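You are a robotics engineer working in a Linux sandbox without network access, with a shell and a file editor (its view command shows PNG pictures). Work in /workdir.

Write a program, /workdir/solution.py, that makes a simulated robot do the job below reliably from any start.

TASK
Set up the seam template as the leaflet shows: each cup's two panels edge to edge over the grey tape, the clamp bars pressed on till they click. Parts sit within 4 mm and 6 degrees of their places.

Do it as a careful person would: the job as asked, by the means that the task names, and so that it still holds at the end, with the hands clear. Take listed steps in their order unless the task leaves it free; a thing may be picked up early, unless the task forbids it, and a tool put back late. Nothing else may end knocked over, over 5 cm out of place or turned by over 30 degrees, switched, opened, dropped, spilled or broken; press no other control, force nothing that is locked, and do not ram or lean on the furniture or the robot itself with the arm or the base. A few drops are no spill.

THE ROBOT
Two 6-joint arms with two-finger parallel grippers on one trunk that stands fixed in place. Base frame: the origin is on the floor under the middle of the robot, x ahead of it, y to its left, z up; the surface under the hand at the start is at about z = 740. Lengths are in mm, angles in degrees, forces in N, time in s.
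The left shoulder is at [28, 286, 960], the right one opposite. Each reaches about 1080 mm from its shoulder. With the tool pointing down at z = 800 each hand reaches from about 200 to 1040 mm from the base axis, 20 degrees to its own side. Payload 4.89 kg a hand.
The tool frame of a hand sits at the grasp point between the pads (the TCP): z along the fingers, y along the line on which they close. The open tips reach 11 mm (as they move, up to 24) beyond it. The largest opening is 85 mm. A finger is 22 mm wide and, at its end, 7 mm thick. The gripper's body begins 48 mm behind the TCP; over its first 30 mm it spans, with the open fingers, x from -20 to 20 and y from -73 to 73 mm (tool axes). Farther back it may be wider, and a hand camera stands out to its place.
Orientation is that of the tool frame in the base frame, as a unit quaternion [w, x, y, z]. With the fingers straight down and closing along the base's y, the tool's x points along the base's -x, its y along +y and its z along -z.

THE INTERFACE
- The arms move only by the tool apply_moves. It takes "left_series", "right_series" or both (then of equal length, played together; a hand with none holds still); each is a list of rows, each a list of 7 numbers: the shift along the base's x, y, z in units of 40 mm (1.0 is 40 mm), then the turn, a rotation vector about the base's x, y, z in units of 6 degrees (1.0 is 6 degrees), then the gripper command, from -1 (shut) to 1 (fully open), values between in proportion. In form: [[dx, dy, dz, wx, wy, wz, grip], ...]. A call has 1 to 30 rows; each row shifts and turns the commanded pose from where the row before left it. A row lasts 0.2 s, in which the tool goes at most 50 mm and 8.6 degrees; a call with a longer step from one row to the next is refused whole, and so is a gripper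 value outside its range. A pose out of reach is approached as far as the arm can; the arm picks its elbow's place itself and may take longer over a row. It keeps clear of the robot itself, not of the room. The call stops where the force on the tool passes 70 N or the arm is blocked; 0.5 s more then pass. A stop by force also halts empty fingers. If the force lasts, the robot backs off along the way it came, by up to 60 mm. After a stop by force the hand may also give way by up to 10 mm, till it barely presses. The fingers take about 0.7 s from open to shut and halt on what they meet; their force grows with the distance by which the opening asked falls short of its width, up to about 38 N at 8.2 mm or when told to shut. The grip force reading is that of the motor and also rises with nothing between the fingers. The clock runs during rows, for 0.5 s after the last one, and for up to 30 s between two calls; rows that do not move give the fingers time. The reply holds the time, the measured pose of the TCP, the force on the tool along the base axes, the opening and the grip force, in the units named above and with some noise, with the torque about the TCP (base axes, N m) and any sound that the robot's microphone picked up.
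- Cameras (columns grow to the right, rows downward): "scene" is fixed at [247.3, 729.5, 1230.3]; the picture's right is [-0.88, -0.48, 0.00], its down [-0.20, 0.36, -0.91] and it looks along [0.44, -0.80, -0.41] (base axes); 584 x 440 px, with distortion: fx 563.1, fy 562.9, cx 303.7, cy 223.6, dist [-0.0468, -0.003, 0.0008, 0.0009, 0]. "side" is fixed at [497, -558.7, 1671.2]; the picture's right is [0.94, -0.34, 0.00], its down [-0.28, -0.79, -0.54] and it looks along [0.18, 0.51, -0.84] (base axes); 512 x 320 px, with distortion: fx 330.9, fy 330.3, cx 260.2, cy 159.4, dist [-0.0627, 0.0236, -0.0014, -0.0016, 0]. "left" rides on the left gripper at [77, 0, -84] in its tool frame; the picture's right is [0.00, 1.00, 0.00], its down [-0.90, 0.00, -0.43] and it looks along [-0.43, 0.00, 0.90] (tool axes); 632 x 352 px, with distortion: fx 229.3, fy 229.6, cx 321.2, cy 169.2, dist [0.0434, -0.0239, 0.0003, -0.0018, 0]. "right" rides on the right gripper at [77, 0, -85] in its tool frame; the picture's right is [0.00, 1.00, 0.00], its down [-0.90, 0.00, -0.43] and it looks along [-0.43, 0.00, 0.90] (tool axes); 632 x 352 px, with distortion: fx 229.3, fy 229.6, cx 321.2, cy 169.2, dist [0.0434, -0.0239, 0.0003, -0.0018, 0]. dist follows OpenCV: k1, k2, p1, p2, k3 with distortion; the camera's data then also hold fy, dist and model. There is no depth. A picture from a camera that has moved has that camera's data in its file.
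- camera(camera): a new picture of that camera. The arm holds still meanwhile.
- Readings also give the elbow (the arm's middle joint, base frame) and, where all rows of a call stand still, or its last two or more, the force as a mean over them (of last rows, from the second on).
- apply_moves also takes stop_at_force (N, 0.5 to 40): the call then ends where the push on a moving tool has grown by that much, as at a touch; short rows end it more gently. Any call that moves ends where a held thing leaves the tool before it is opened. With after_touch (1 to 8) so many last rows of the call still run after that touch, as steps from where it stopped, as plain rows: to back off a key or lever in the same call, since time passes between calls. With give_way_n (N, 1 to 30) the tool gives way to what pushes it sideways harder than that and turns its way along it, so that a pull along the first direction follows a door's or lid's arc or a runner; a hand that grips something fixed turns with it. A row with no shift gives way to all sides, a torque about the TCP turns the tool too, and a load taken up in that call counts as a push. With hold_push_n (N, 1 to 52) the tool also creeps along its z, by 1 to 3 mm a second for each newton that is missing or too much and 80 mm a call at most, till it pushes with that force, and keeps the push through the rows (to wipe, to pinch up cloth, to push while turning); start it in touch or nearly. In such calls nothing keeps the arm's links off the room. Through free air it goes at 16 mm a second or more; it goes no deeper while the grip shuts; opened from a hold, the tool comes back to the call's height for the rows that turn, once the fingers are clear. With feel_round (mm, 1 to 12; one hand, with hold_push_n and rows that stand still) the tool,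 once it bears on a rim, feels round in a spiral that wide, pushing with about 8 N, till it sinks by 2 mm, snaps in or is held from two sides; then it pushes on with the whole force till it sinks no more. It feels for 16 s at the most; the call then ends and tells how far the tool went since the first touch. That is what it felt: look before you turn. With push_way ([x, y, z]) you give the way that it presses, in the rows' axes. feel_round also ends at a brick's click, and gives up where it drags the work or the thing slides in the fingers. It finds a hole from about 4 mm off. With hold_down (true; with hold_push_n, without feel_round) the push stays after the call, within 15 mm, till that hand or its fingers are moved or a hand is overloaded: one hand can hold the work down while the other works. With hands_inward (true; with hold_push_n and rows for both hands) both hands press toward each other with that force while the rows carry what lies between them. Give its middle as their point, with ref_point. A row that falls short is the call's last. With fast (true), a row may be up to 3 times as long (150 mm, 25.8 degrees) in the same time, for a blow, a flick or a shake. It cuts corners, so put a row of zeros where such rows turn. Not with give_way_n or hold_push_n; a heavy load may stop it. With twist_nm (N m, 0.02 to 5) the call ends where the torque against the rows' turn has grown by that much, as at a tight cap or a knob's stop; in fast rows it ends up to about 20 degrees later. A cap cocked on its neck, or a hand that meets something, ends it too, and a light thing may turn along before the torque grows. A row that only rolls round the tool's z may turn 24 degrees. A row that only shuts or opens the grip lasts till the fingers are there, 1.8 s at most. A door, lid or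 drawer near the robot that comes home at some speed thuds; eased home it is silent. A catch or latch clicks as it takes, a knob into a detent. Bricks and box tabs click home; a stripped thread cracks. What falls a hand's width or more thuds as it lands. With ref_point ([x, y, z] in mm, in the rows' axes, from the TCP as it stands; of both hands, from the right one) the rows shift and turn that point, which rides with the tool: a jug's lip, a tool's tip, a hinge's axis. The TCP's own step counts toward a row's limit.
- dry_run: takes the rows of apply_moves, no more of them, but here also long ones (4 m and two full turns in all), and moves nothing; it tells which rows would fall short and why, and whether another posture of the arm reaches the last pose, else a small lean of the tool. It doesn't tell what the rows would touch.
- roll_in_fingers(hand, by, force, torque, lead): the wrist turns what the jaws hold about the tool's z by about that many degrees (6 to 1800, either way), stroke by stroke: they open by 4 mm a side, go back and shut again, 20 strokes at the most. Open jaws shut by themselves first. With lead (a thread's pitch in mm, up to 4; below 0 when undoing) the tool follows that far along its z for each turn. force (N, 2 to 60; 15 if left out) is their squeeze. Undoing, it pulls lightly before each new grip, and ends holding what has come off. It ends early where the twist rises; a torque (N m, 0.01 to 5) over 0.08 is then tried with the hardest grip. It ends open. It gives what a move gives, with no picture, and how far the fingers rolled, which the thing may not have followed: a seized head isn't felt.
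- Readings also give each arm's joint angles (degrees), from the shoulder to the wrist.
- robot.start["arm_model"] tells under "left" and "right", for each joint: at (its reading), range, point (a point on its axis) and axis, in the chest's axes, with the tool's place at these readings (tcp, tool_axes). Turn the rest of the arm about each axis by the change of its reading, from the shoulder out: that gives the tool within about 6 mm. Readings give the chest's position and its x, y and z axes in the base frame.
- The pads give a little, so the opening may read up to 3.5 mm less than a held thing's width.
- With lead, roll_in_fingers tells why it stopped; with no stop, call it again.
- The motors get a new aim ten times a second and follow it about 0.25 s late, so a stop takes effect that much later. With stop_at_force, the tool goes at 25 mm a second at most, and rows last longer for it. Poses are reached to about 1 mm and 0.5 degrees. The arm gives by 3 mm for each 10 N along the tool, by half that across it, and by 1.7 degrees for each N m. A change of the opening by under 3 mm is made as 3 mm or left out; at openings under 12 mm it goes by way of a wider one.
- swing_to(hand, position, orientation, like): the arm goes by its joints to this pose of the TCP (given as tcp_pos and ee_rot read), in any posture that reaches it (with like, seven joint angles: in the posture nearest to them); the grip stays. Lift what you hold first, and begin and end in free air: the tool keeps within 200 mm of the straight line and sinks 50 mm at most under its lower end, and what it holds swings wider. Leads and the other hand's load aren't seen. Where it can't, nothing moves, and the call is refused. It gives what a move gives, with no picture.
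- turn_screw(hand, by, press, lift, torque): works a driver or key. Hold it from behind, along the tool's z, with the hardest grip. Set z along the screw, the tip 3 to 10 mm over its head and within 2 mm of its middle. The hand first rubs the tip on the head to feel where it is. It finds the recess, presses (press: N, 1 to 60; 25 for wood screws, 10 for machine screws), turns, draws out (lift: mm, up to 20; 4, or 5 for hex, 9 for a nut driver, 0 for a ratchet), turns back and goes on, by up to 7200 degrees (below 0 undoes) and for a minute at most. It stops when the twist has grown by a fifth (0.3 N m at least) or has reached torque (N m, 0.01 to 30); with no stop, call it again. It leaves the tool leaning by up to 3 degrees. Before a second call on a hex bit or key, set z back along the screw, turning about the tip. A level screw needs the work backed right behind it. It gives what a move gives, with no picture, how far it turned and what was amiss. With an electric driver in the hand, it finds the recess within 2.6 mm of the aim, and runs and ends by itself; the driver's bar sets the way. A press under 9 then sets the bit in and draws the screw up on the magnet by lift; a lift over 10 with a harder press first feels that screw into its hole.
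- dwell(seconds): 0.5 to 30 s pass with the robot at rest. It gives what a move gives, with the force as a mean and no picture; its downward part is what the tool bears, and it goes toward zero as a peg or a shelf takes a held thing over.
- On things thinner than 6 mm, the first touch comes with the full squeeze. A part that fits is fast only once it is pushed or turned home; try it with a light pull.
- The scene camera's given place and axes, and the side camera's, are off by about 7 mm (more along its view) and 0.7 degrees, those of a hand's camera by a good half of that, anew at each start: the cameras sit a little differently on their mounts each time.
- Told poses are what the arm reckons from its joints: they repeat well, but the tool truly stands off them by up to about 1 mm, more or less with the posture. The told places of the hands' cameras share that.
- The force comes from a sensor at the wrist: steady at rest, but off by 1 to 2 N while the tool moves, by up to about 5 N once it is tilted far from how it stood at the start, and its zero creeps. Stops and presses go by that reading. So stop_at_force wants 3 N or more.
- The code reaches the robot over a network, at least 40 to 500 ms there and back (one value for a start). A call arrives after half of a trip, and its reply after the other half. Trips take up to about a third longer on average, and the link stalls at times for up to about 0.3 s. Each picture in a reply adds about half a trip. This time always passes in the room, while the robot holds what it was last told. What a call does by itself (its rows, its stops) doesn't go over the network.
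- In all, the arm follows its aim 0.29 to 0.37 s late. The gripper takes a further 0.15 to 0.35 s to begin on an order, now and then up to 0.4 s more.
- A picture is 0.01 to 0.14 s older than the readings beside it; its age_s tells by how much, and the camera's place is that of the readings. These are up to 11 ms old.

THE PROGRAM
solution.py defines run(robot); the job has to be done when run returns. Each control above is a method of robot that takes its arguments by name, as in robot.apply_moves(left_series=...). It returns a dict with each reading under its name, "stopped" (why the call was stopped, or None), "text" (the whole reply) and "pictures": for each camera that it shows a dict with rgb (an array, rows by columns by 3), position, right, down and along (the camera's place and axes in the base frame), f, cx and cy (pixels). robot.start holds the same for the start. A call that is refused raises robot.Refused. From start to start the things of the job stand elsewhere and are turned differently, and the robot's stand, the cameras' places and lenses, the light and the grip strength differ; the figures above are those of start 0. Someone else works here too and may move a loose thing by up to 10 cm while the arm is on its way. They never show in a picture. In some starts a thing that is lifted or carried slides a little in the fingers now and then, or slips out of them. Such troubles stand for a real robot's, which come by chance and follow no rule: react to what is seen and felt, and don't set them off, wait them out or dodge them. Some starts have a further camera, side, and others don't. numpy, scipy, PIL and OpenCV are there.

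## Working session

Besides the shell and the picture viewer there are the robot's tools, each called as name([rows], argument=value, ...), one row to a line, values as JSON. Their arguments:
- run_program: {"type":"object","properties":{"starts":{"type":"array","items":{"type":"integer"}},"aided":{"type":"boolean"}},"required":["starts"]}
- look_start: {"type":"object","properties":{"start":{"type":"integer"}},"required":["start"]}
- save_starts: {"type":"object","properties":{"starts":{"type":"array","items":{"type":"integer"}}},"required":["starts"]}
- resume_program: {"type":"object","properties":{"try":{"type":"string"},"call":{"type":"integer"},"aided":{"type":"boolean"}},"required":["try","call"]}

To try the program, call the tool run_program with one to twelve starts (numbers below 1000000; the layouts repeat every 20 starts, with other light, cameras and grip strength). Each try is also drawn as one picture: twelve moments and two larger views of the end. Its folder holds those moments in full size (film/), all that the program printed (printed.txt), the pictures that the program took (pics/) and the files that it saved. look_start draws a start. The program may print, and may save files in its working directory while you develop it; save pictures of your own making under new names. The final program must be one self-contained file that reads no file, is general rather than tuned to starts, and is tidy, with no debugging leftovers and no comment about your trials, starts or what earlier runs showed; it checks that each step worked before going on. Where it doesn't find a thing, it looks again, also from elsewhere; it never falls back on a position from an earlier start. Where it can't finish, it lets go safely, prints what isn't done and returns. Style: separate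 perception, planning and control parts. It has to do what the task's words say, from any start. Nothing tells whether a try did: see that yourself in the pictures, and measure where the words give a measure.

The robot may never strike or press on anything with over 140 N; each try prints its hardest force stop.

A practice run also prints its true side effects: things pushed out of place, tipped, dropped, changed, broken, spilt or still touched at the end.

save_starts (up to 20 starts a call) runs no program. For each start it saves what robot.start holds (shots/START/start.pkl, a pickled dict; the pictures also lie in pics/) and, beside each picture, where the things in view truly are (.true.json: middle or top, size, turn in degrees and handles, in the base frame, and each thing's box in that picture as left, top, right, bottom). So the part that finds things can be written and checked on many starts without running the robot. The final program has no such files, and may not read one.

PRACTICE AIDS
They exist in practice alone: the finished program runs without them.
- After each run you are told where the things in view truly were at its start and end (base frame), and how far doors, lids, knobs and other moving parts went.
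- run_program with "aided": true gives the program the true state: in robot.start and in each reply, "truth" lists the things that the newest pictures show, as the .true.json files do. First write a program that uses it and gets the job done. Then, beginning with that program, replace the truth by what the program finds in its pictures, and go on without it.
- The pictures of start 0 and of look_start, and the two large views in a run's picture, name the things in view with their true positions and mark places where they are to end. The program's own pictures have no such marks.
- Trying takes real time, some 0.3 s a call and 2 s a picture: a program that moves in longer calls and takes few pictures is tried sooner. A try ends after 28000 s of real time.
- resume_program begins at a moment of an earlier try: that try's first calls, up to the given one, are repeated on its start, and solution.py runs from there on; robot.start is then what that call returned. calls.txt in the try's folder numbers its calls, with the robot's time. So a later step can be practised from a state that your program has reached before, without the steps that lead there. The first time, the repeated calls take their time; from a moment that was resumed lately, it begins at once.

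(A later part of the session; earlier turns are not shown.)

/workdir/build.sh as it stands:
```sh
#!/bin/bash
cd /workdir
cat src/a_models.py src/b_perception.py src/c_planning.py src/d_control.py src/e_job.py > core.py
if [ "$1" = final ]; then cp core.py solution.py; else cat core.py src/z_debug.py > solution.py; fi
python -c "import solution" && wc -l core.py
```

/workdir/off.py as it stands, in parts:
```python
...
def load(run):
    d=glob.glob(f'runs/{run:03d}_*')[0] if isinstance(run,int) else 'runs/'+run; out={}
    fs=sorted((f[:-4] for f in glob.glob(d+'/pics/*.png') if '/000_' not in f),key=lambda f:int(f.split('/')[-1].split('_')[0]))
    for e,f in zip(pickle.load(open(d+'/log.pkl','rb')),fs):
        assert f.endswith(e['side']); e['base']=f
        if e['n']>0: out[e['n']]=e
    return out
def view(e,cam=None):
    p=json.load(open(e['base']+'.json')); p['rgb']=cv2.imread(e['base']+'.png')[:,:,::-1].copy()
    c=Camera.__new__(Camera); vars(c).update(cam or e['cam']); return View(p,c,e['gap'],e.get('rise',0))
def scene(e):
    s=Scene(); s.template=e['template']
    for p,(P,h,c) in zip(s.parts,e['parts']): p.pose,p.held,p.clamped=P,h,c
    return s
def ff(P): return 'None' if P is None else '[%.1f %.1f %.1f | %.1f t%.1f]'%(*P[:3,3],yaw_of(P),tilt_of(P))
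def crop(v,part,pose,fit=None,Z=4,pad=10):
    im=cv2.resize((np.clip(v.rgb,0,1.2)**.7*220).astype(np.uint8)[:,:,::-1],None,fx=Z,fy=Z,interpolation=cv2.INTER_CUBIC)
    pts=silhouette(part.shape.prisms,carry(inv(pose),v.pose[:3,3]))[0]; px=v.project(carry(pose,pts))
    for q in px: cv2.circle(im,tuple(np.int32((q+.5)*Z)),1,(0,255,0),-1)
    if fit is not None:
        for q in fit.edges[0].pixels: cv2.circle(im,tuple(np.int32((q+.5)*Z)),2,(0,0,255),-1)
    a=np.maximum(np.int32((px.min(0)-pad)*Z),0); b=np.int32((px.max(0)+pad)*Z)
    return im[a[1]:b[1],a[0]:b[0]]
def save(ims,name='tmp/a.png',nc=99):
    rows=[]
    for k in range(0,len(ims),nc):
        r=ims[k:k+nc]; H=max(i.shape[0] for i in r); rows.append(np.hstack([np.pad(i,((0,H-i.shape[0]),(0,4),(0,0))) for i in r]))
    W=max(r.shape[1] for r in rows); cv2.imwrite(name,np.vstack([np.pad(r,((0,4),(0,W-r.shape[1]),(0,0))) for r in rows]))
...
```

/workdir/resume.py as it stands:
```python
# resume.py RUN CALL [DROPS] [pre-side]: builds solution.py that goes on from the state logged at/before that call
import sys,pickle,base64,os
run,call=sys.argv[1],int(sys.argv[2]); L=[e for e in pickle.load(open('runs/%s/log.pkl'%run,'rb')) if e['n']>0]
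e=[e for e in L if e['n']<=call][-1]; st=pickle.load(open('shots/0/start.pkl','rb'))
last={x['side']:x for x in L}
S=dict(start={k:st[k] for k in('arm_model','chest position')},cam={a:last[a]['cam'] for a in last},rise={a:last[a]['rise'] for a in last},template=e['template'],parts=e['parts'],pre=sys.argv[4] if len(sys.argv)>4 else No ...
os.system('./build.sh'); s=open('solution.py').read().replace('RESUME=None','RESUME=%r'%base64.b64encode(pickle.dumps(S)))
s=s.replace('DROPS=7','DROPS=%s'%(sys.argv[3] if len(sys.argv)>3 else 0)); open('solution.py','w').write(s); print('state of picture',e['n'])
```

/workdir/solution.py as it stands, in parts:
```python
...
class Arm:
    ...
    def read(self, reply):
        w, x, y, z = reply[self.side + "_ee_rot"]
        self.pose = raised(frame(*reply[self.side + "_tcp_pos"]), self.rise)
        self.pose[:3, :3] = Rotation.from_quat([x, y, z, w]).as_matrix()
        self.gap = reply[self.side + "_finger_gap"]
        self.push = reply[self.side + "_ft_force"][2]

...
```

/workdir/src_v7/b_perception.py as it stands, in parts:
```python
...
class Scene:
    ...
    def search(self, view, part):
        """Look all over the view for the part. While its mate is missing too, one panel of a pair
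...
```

```bash
cd /workdir && sed -i 's/DROPS=7/DROPS=6/' resume.py && sed -n 672,720p runs/033_start92/trace.txt | cut -c1-170; python - <<'EOF'
from off import *
L=load('033_start92'); e=L[403]; v=view(e); print(e['base'], [ (t['name'],t['centre'],t['yaw'],t['tilt']) for t in e['truth'] if 'bar' in t['name']])
s=scene(e); p=[q for q in s.parts if q.held][0]; P=v.tool@e['hold']; print(ff(P))
save([cv2.resize(v.picture['rgb'][:,:,::-1],None,fx=1.5,fy=1.5),crop(v,p,P,Z=2)],nc=1)
EOF
python resume.py 032_start87 106 0
```

```text
Trying again: the clamp bar isn't seen in the fingers.
> recover
  #404 802s r n2 g6.0 [684.1, -103.9, 821.9] F [-1.1, 0.4, 0.2] gap 12.1   
  #405 806s r n16 g- [519.0, -101.3, 822.0] F [-1.0, 0.2, 0.0] gap 12.1   
  #406 808s r n9 g6.0 [519.2, -101.4, 787.0] F [-0.8, 0.6, 0.5] gap 12.1   
  #407 810s r n16 g3.5 [519.1, -101.4, 782.7] F [-1.2, 0.2, 1.6] gap 12.1  TOUCH 
  #408 812s r n3 g- [519.1, -101.4, 782.7] F [-1.1, 0.2, 0.9] gap 16.7   
  #409 814s r n6 g- [518.7, -101.6, 811.2] F [-0.9, 0.7, 1.0] gap 16.7   
  #410 816s r n5 g- [519.1, -100.9, 866.7] F [-1.0, 0.9, 0.2] gap 84.8   
  #411 picture right
    update 0.1s template [684.5 4.1 756.0 | -0.1 t0.0]
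> inspect pink
  #412 820s r n16 g- [684.6, -125.5, 820.7] F [-1.2, 0.9, 0.6] gap 84.8   
  #413 picture right
    update 0.1s template [685.3 4.6 756.0 | 0.0 t0.0]
    locate pink wide panel 1 [685.9 -126.3 756.0 | 0.0 t0.0] on T [0.6 -130.9 -0.0 | 0.0 t0.0] sup 1.00/64 err [-0.1 -0.8  0.5] yaw 0.0 tilt 0
    locate pink slim panel 1 [685.6 -125.1 756.0 | -0.6 t0.0] on T [0.3 -129.7 -0.0 | -0.7 t0.0] sup 1.00/64 err [-0.7  0.4  0.5] yaw -0.6 tilt 0
> clamp pink [0.0 -108.0 5.0 | 0.0 t0.0]
> fetch clamp bar [0.0 -108.0 5.0 | 0.0 t0.0]
> examine clamp bar
  #414 825s r n16 g- [519.4, -101.2, 827.5] F [-0.3, 0.2, 0.7] gap 27.5   
  #415 picture right
    update 0.1s template [685.9 3.9 756.0 | 0.1 t0.0]
    locate clamp bar 1 [519.8 -101.2 748.0 | 90.2 t0.0] on T [-166.2 -104.8 -8.0 | 90.1 t0.0] sup 0.45/62 err [-42.2  -1.2   0.5] yaw 0.2 tilt 0
    locate clamp bar 1 [518.8 -47.7 748.0 | 90.6 t0.0] on T [-167.2 -51.4 -8.0 | 90.6 t0.0] sup 1.00/29 err [-0.2 -1.7  0.5] yaw 0.6 tilt 0
> examine clamp bar
  #416 828s r n5 g- [518.2, -47.6, 827.1] F [-0.9, 0.7, 0.5] gap 27.5   
  #417 picture right
    update 0.1s template [685.8 3.7 756.0 | 0.0 t0.0]
    locate clamp bar 1 [519.3 -47.9 748.0 | 90.0 t0.0] on T [-166.5 -51.5 -8.0 | 90.0 t0.0] sup 1.00/62 err [ 0.3 -1.9  0.5] yaw 0.0 tilt 0
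  #418 830s r n4 g- [520.0, -47.8, 818.3] F [-1.1, 0.4, 0.6] gap 27.5   
  #419 832s r n8 g6.0 [519.7, -48.1, 785.6] F [-1.1, 0.5, 0.6] gap 27.5   
  #420 834s r n5 g3.5 [518.9, -47.3, 782.6] F [-0.7, 0.7, 0.1] gap 27.5   
  #421 836s r n3 g- [519.0, -47.3, 782.7] F [-0.6, 0.6, 0.4] gap 12.1   
  #422 838s r n9 g6.0 [518.7, -47.5, 821.0] F [-1.8, 0.9, 0.7] gap 12.1   
  #423 843s r n16 g- [684.7, -105.0, 821.6] F [-1.3, 0.6, 0.0] gap 12.1   
  #424 picture right
    held clamp bar ('change [ 1.3 -0.  -0. ] [ 0.  -0.4 -0. ]', 'err [-0.3  0.1  0.3] yaw 0.1 tilt 0')
    update 0.1s template [685.1 4.8 756.0 | -0.0 t0.0]
  #425 845s r n4 g- [686.8, -103.2, 819.9] F [-1.0, 0.3, 0.2] gap 12.1   
> thread (0, 0) [686.1 -103.2 795.1 | 180.0 t179.6]
  #426 846s r n4 g6.0 [686.8, -102.9, 807.2] F [-1.2, 0.9, -0.2] gap 12.1   
  #427 848s r n2 g- [685.1, -102.7, 807.1] F [-1.0, 0.8, 0.1] gap 12.1   
  #428 849s r n2 g- [685.9, -103.8, 806.0] F [-1.4, 0.9, 0.2] gap 12.1   
  #429 852s r n16 g6.0 [686.6, -103.6, 797.2] F [-0.7, 0.6, 1.3] gap 12.1  TOUCH 
  #430 855s r n13 g22.0 [686.2, -103.3, 795.9] F [-0.3, 0.2, 1.4] gap 12.1 snap TOUCH 
  #431 857s r n3 g- [686.2, -103.3, 795.9] F [-0.1, 0.1, 0.7] gap 22.0   
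> clamp pink [0.0 -152.0 5.0 | 0.0 t0.0]
> fetch clamp bar [0.0 -152.0 5.0 | 0.0 t0.0]
runs/033_start92/pics/452_right [('clamp bar', [685.0, 157.0, 771.0], 90.0, 0), ('clamp bar', [562.0, -100.0, 757.0], 0.0, 0), ('clamp bar', [685.0, 27.0, 771.0], -90.0, 0), ('clamp bar', [739.0, -104.0, 797.0], -90.0, 0), ('clamp bar', [685.0, 113.0, 771.0], 90.0, 0), ('clamp bar', [685.0, -17.0, 771.0], 90.0, 0)]
[684.4 -103.9 787.2 | -0.2 t0.0]
1949 core.py
state of picture 106
```

View /workdir/tmp/a.png

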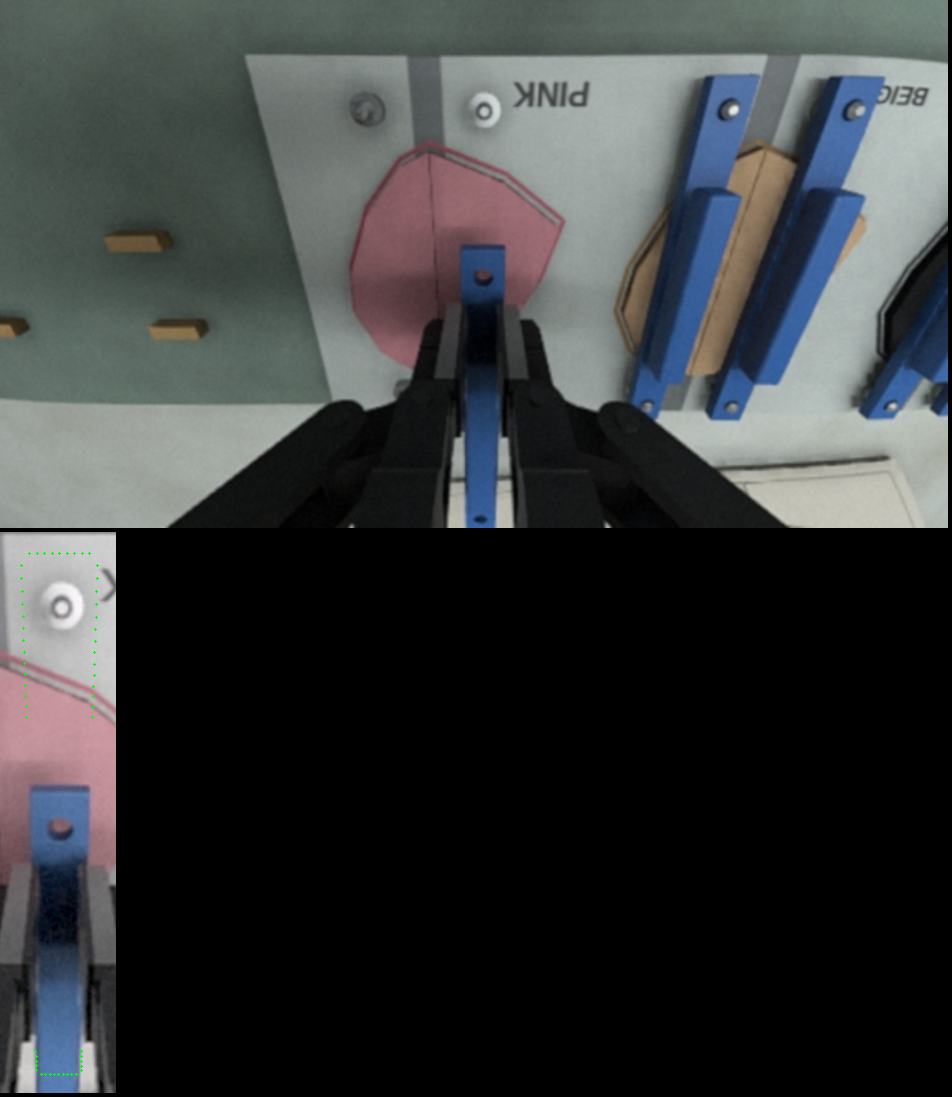

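resume_program(try="032_start87", call=106, aided=true)

```text
start 87: the program ran to its end; ended at 792 s after 275 calls; force stops 0; side effects: none; picture: runs/034_start87/film.png
truly, at the start (base frame, mm): wide cup panel middle [745.0, 325.0, 758.0], turned -90.0 degrees; slim cup panel middle [745.0, -315.0, 758.0], turned -90.0 degrees; wide cup panel middle [745.0, 425.0, 758.0], turned -90.0 degrees; slim cup panel middle [590.0, -265.0, 758.0], turned -90.0 degrees; wide cup panel middle [590.0, 375.0, 758.0], turned -90.0 degrees; slim cup panel middle [745.0, -215.0, 758.0], turned -90.0 degrees; clamp bar middle [613.0, -25.0, 757.0], turned 2.0 degrees; clamp bar middle [493.0, -1.0, 749.0], turned 176.0 degrees; clamp bar middle [580.0, 244.0, 757.0], turned -174.0 degrees; clamp bar middle [570.0, -50.0, 757.0], turned 0.0 degrees; clamp bar middle [521.0, 179.0, 757.0], turned 173.0 degrees; clamp bar middle [558.0, -183.0, 757.0], turned 90.0 degrees; seam template board middle [670.0, 55.0, 748.0], turned -90.0 degrees; seam template middle [735.0, 55.0, 759.0], turned -90.0 degrees; seam template leaflet middle [979.0, 93.0, 873.0], turned -92.0 degrees
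truly, at the end (base frame, mm): wide cup panel middle [734.0, 212.0, 758.0], turned -90.0 degrees; slim cup panel middle [736.0, 164.0, 758.0], turned -90.0 degrees; wide cup panel middle [735.0, 84.0, 758.0], turned -90.0 degrees; slim cup panel middle [735.0, 36.0, 758.0], turned -90.0 degrees; wide cup panel middle [736.0, -47.0, 758.0], turned -90.0 degrees; slim cup panel middle [736.0, -95.0, 758.0], turned -90.0 degrees; clamp bar middle [735.0, -97.0, 771.0], turned 90.0 degrees; clamp bar middle [735.0, 77.0, 771.0], turned 90.0 degrees; clamp bar middle [735.0, 163.0, 771.0], turned -90.0 degrees; clamp bar middle [735.0, -53.0, 771.0], turned 90.0 degrees; clamp bar middle [735.0, 207.0, 771.0], turned 90.0 degrees; clamp bar middle [735.0, 33.0, 771.0], turned 90.0 degrees; seam template board middle [670.0, 55.0, 748.0], turned -90.0 degrees
1 The template is set up.
drops 0
calls 272 pictures 47 robot s 791.5 real s 351 cpu 17
```

```bash
cd /workdir && grep -E "DROP|DRAG|Trying|> clear_way" runs/034_start87/trace.txt | cut -c1-190; ./build.sh final && awk 'length>100' solution.py | wc -l && python - <<'EOF'
import ast,re,collections
src=open('solution.py').read()
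tree=ast.parse(src)
names=[]
for n in ast.walk(tree):
    if isinstance(n,(ast.FunctionDef,ast.ClassDef)): names.append(n.name)
for n in tree.body:
    if isinstance(n,ast.Assign):
        for t in n.targets:
            names+= [x.id for x in ast.walk(t) if isinstance(x,ast.Name)]
    if isinstance(n,(ast.Import,ast.ImportFrom)): names+=[a.asname or a.name for a in n.names]
print('unused:',[n for n in set(names) if len(re.findall(r'\b'+re.escape(n)+r'\b',src))<2])
print([l for l in src.splitlines() if re.search(r'truth|open\(|pickle|imwrite|trial|start \d|debug',l)])
EOF
cat src/b_perception.py | head -340
```

```text
> clear_way black slim panel [-1.0 115.0 0.0 | 0.0 t0.0]
> clear_way black slim panel [-1.0 115.0 0.0 | 0.0 t0.0]
> clear_way black slim panel [-1.0 115.0 0.0 | 0.0 t0.0]
  DRAG drag black slim panel [6.3 -202.8 -8.0 | 3.3 t0.0] goal [16.9 -213.4 -8.0 | 3.3 t0.0] got [14.0 -212.4 -8.0 | 3.4 t0.0]
> clear_way black slim panel [-1.0 115.0 0.0 | 0.0 t0.0]
  DRAG push black slim panel [14.0 -212.4 -8.0 | 3.4 t0.0] goal [74.0 -212.4 -8.0 | 3.4 t0.0] got [41.6 -194.9 -8.0 | -0.2 t0.0]
> clear_way black slim panel [-1.0 115.0 0.0 | 0.0 t0.0]
  DRAG drag black slim panel [41.6 -194.9 -8.0 | -0.2 t0.0] goal [69.8 -223.2 -8.0 | -0.2 t0.0] got [57.8 -208.8 -8.0 | -0.0 t0.0]
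1949 core.py
0
unused: ['__str__']
[]
# ======================================================================================
# Perception
# ======================================================================================

# Edges: points of a model, the pixels found for them, the outward normals there, how many points
# were tried, and by how many pixels each true edge may lie farther in than it was found.
Edges = namedtuple("Edges", "view points pixels normals tried give", defaults=[0.0])
Fit = namedtuple("Fit", "pose support count edges")
Room = namedtuple("Room", "size culprit")

GOOD_FIT, SURE_FIT = 0.75, 0.9
FEWEST_MARKS, FEWEST_EDGES = 60, 25

# How far from the camera, and how far beside the board, the parts are looked for.
SIGHT, STRAY = 460.0, 140.0

# Up to this width, a gap between the plate and a panel beside it shows as dark as a black panel.
DARK_GAP = 5.0

# Edges that are nearer to each other than so many pixels show as one.
BLUR = 1.3

# How far a fit may take a pose: along x, y and z, then about them.
ON_A_LEVEL = (1.5, 1.5, 0.02, 0.01, 0.01, 1.5)
ANYHOW = (20, 20, 6, 4, 4, 10)
AS_GRIPPED = (1, 1, 0.2, 0.8, 0.8, 0.8)
SLID_IN_GRIP = (8, 1, 1.5, 1.5, 3, 1.5)


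class Camera:
    """A hand's camera: its told place on the tool, the error of that, and its white."""

    def __init__(self, picture, tool):
        self.mount = inv(tool) @ told_pose(picture)
        self.correction = np.eye(4)
        self.white = np.full(3, np.percentile(picture["rgb"], 95))

    def centre_on(self, shape, hold):
        """A held part lies midway between the pads; what it seems to be off is the camera's."""
        aside = carry(hold, (*shape.grips[0], shape.tip + 3))[1]
        self.correction = frame(x=-0.6 * np.clip(aside, -1.5, 1.5)) @ self.correction


def told_pose(picture):
    pose = np.eye(4)
    axes = np.column_stack([picture[name] for name in ("right", "down", "along")])
    pose[:3, :3] = Rotation.from_matrix(axes).as_matrix()
    pose[:3, 3] = picture["position"]
    return pose


class View:
    """One picture of a hand's camera, scaled so that the template's plate is white. The hand
    truly stands higher than told by `rise`."""

    MAX_RADIUS = 1.35

    def __init__(self, picture, camera, gap, rise):
        self.picture, self.camera = picture, camera
        self.told = raised(told_pose(picture), rise)
        self.pose = self.told @ camera.correction
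        self.eye = self.pose[:3, 3]
        self.tool = self.told @ inv(camera.mount)
        self.rgb = (picture["rgb"] / camera.white).astype(np.float32)
        self.gap, self.fingers = gap, fingers_at(self.tool, gap)

    def project(self, points, pose=None):
        """Pixels of the points; those outside the lens's good circle fall far off the picture."""
        local = carry(inv(self.pose if pose is None else pose), points)
        depth = np.maximum(local[..., 2], 1e-3)
        x, y = local[..., 0] / depth, local[..., 1] / depth
        k1, k2, p1, p2, k3 = self.picture.get("dist", np.zeros(5))
        r2 = np.minimum(x * x + y * y, 1.2 * self.MAX_RADIUS ** 2)
        gain = 1 + r2 * (k1 + r2 * (k2 + r2 * k3))
        u = x * gain + 2 * p1 * x * y + p2 * (r2 + 2 * x * x)
        v = y * gain + 2 * p2 * x * y + p1 * (r2 + 2 * y * y)
        f = self.picture["f"]
        return np.stack([f * u + self.picture["cx"],
                         self.picture.get("fy", f) * v + self.picture["cy"]], -1)

    def ground(self, pixels, height):
        """The places on a level plane that these pixels show."""
        f, cx, cy = (self.picture[name] for name in ("f", "cx", "cy"))
        lens = np.array([[f, 0, cx], [0, self.picture.get("fy", f), cy], [0, 0, 1]], float)
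        dist = np.array(self.picture.get("dist", np.zeros(5)), float)
        flat = cv2.undistortPoints(pixels[:, None], lens, dist)[:, 0]
        rays = np.c_[flat, np.ones(len(flat))] @ self.pose[:3, :3].T
        return self.eye + rays * (height - self.eye[2]) / rays[:, 2:]

    def entry(self, solids, points, margin):
        """Where the lines of sight to the points first meet one of the solids (1: at the point)."""
        first = np.full(points.shape[:-1], np.inf)
        for prism, pose in solids:
            back = inv(pose)
            entry = prism.entry(carry(back, self.eye), carry(back, points), margin)
            first = np.minimum(first, entry)
        return first

    def shows(self, points):
        """Which points lie in the picture and clear of the fingers."""
        local = carry(inv(self.pose), points)
        pixels = self.project(points)
        height, width = self.rgb.shape[:2]
        shown = norm(local[..., :2], axis=-1) < self.MAX_RADIUS * local[..., 2]
        shown &= ((pixels > 4) & (pixels < (width - 5, height - 5))).all(-1)
        shown[shown] = np.isinf(self.entry(self.fingers, points[shown], 0.7))
        return shown

    def sample(self, image, pixels):
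        grid = np.float32(pixels.reshape(len(pixels), -1, 2))
        values = cv2.remap(image, grid, None, cv2.INTER_CUBIC, borderMode=cv2.BORDER_REPLICATE)
        return values.reshape(pixels.shape[:-1] + image.shape[2:])

    def plan(self, height, cell, radius):
        """The picture laid onto a level plane: the cells' places, colours and which are shown."""
        along = self.pose[:3, 2]
        middle = self.eye + along * (height - self.eye[2]) / along[2]
        steps = np.arange(-radius, radius, cell)
        x, y = np.meshgrid(middle[0] + steps, middle[1] + steps)
        places = np.stack([x, y, np.full_like(x, height)], -1)
        smooth = cv2.GaussianBlur(self.rgb, (0, 0), 0.8)
        return places, self.sample(smooth, self.project(places)), self.shows(places)


def picture_normals(view, pose, points, tangents, outward):
    """Pixels of edge points, and the unit normals of the edges there, pointing outward."""
    pixels = view.project(carry(pose, points))
    run = view.project(carry(pose, points + 0.1 * tangents)) - pixels
    normals = run[:, ::-1] * (1, -1) / (norm(run, axis=1)[:, None] + 1e-9)
    side = ((view.project(carry(pose, points + 0.1 * outward)) - pixels) * normals).sum(1)
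    return pixels, normals * np.where(side < 0, -1, 1)[:, None]


PROFILE_STEP = 0.25


def profiles(view, image, pixels, normals, reach):
    """The image's values across each edge, and their offsets in pixels."""
    offsets = np.arange(-reach - 5, reach + 3.01, PROFILE_STEP)
    across = pixels[:, None] + normals[:, None] * offsets[:, None]
    run = (normals[:, ::-1] * (1, -1))[:, None]
    return np.mean([view.sample(image, across + k * run) for k in (-1, 0, 1)], 0), offsets


def nearest_peaks(response, allowed, offsets, reach, floor):
    """The offset of each row's best allowed peak, near ones preferred, and which rows have one."""
    before, here, after = response[:, :-2], response[:, 1:-1], response[:, 2:]
    offsets = offsets[1:-1]
    peak = (here >= before) & (here > after) & (here > floor) & (np.abs(offsets) <= reach)
    peak &= np.broadcast_to(allowed, response.shape)[:, 1:-1]
    best = np.where(peak, here * (1 - 0.6 * (offsets / reach) ** 2), -1).argmax(1)
    at = np.arange(len(best)), best
    curve = np.minimum(before[at] - 2 * here[at] + after[at], -1e-9)
    return offsets[best] + PROFILE_STEP * 0.5 * (before[at] - after[at]) / curve, peak[at]


def slope(values, sigma, order=1):
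    return gaussian_filter1d(values, sigma / PROFILE_STEP, 1, order) / PROFILE_STEP ** order


def misfit(edges, pose, camera_pose=None):
    pixels = edges.view.project(carry(pose, edges.points), camera_pose)
    outward = ((pixels - edges.pixels) * edges.normals).sum(1)
    return outward - np.clip(outward, -edges.give, 0)


def solve(residuals, start, slack, scale):
    """Robust least squares on pixel residuals; each unknown is held near 0 within its slack."""
    x = np.array(start, float)
    spring = (0.5 / np.asarray(slack, float)) ** 2
    for _ in range(5):
        r = residuals(x)
        jacobian = np.column_stack([(residuals(x + d) - r) / 0.01 for d in 0.01 * np.eye(len(x))])
        weighted = jacobian / (1 + (r / scale) ** 2)[:, None] ** 2
        x -= np.linalg.solve(weighted.T @ jacobian + np.diag(spring), weighted.T @ r + spring * x)
    return x


def fit_pose(find_edges, views, guess, slack, reaches, pivot=None):
    """Move a model from the guess until its edges lie on those in the views. The slack counts
    along the axes of the pivot, which is the guess itself unless given."""
    pivot = guess if pivot is None else pivot
    rest = inv(pivot) @ guess
    step, pose = np.zeros(6), guess
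    for reach in reaches:
        found = [find_edges(view, pose, reach) for view in views]
        if sum(len(edges.points) for edges in found) < 12:
            return Fit(pose, 0.0, sum(edges.tried for edges in found), found)

        def residuals(x):
            return np.concatenate([misfit(edges, pivot @ small_move(x) @ rest) for edges in found])

        step = solve(residuals, step, slack, 0.6 * reach)
        pose = pivot @ small_move(step) @ rest
    tried = sum(edges.tried for edges in found)
    return Fit(pose, (np.abs(residuals(step)) < 1.0).sum() / tried, tried, found)


def best_match(image, draw, yaws):
    """Correlate the image with draw(yaw) for each yaw; give the best score, cell and yaw."""
    results = []
    for yaw in yaws:
        score = cv2.filter2D(image, -1, draw(yaw), borderType=cv2.BORDER_CONSTANT)
        results.append((score.max(), np.unravel_index(score.argmax(), score.shape), yaw))
    return max(results, key=lambda result: result[0])


def draw_outline(canvas, outline, yaw, cell, value):
    """Fill an outline, turned by yaw about the canvas's middle."""
    turned = carry(frame(yaw=yaw), np.c_[outline, np.zeros(len(outline))])[:, :2]
    corners = np.int32(np.round((turned / cell + len(canvas) // 2) * 16))
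    return cv2.fillConvexPoly(canvas, corners, value, shift=4)


# ---- The template ---------------------------------------------------------------------


@lru_cache(maxsize=None)
def template_marks():
    """Points on the print and the border: places, tangents (bright side on the right), lines."""
    marks = []
    for cup in CUPS.values():
        outline = PRINTED_CUP.outline + (0, cup)
        marks += [(a, b, True) for a, b in zip(outline, np.roll(outline, -1, 0))]
        marks += [((88, cup + TAPE_HALF_WIDTH), (-88, cup + TAPE_HALF_WIDTH), False),
                  ((-88, cup - TAPE_HALF_WIDTH), (88, cup - TAPE_HALF_WIDTH), False)]
    marks += [((-90, -195), (-90, 195), False), ((-90, 195), (90, 195), False),
              ((90, -195), (-90, -195), False)]
    points, tangents, is_line = [], [], []
    for start, end, line in marks:
        row = along_line((*start, 0), (*end, 0), 3.0, 2.0)
        run = np.subtract((*end, 0), (*start, 0))
        if line or run[0] == 0:
            row = row[np.abs(row[:, 1:2] - list(CUPS.values())).min(1) > TAPE_HALF_WIDTH + 2]
        points.append(row)
        tangents += [run / norm(run)] * len(row)
        is_line += [line] * len(row)
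    return np.vstack(points), np.array(tangents), np.array(is_line)


def fit_template(views, guess, solids, slack, reaches=(6, 3, 1.5)):
    """Fit the template to the views, leaving out what the solids cover."""
    marks, tangents, is_line = template_marks()

    def find_edges(view, pose, reach):
        places = carry(pose, marks)
        free = view.shows(places)
        free[free] = np.isinf(view.entry(solids, places[free], 3.0))
        if not free.any():
            return Edges(view, marks[free], np.zeros((0, 2)), np.zeros((0, 2)), 0)
        bright_side = np.cross(tangents[free], (0, 0, 1))
        pixels, normals = picture_normals(view, pose, marks[free], tangents[free], bright_side)
        values, offsets = profiles(view, view.rgb[..., 1:].mean(2), pixels, normals, reach)
        response = np.where(is_line[free, None], slope(values, 1.0, 2), slope(values, 0.7))
        shift, found = nearest_peaks(response / values.max(1)[:, None], True, offsets, reach, 0.02)
        pixels = pixels + normals * shift[:, None]
        return Edges(view, marks[free][found], pixels[found], normals[found], free.sum())

    return fit_pose(find_edges, views, guess, slack, reaches)


def search_template(view, height, solids=(), yaws=range(0, 180, 3)):
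    """Look all over a view for the template: a bright plate with three tapes. Give the best fit."""
    cell = 3.0
    places, rgb, shown = view.plan(height, cell, 480)
    light = np.log(np.maximum(rgb[..., 1:].mean(2), 0.05))
    weight = np.float32(shown)

    def band(image, sigma):
        return (cv2.GaussianBlur(image * weight, (0, 0), sigma)
                / (cv2.GaussianBlur(weight, (0, 0), sigma) + 1e-3))

    contrast = np.clip(band(light, 0.6) - band(light, 5), -0.15, 0.15) * weight

    def draw(yaw):
        canvas = np.zeros((161, 161), np.float32)
        draw_outline(canvas, PLATE.outline, yaw, cell, 1.0)
        for cup in CUPS.values():
            draw_outline(canvas, rectangle(-90, 90, cup - 5, cup + 5), yaw, cell, -0.5)
        return canvas - cv2.GaussianBlur(canvas, (0, 0), 5)

    _, at, yaw = best_match(contrast, draw, yaws)
    fits = [fit_template([view], frame(*places[at], yaw + turn), solids, ANYHOW, (8, 5, 3, 1.5))
            for turn in (0, 180)]
    return max(fits, key=lambda fit: fit.support)


def refind_template(view, guess, solids, slack):
    """Fit the template at the guess, else near it, else wherever the view shows it."""
    for x, y in sorted(product((0, -9, 9), repeat=2), key=norm):
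        fit = fit_template([view], guess @ frame(x, y), solids, slack, (8, 5, 3, 1.5))
        if fit.count < FEWEST_MARKS:
            return None
        if fit.support >= GOOD_FIT:
            return fit
    fit = search_template(view, guess[2, 3], solids)
    fit = fit_template([view], levelled(fit.pose, guess[2, 3]), solids, slack)
    return fit if fit.support >= GOOD_FIT and fit.count >= 2 * FEWEST_MARKS else None


def plate_colour(fits):
    """The colour, as the camera gives it, of the bare plate in these fits of the template."""
    x, y = np.meshgrid(np.arange(-60, 61, 10), np.arange(-185, 186, 10))
    colours = []
    for fit in fits:
        view = fit.edges[0].view
        places = carry(fit.pose, np.c_[x.ravel(), y.ravel(), np.zeros(x.size)])
        colours.append(view.sample(view.picture["rgb"], view.project(places[view.shows(places)])))
    colours = np.vstack(colours).astype(float)
    brightness = colours.mean(1)
    plain = brightness >= np.percentile(brightness, 25)
    tinted = plain & (colours.max(1) <= max(250, np.percentile(colours[plain].max(1), 10)))
    return np.median((colours / brightness[:, None])[tinted], 0) * np.median(brightness[plain])


def is_bare(fit, spot):
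    """Whether the view of this fit shows nothing but the template round a spot on it."""
    view = fit.edges[0].view
    places = carry(fit.pose @ spot, list(product(range(-16, 17, 2), range(-12, 13, 2), [0])))
    colours = view.sample(view.picture["rgb"], view.project(places)) / view.camera.white
    return all(colour_mask(colours, colour).mean() < 0.15 for colour in EDGE_RULES)


def fit_mount(fits, height):
    """From fits of the template in several views: the camera's correction, the template's pose
    and the median misfit. The template's height is known; that settles the camera's."""
    guess = levelled(fits[0].pose, height)
    found = [fit.edges[0] for fit in fits]

    def residuals(x):
        pose = guess @ small_move([x[6], x[7], 0, 0, 0, x[8]])
        return np.concatenate([misfit(edges, pose, edges.view.told @ small_move(x))
                               for edges in found])

    x = np.zeros(9)
    for scale in (20, 5, 1.5):
        x = solve(residuals, x, (4, 4, 4, 0.4, 0.4, 0.4, 50, 50, 10), scale)
    pose = guess @ small_move([x[6], x[7], 0, 0, 0, x[8]])
    return small_move(x), pose, np.percentile(np.abs(residuals(x)), 85)
```

```bash
cd /workdir && cp solution.py final_v3.py && rm -rf src_v7 && cp -r src src_v7 && md5sum solution.py && tail -12 solution.py
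```

```text
fd7a0eb5c6ff589956610eab0a4c6a85  solution.py


def run(robot):
    job = Job(robot)
    for stages in ((job.get_ready, job.work, job.review, job.work), (job.withdraw,)):
        try:
            for stage in stages:
                stage()
        except Exception as trouble:
            print(f"Giving up: {trouble}.")
    left = job.unfinished()
    print("Not done: " + ", ".join(left) + "." if left else "The template is set up.")
```

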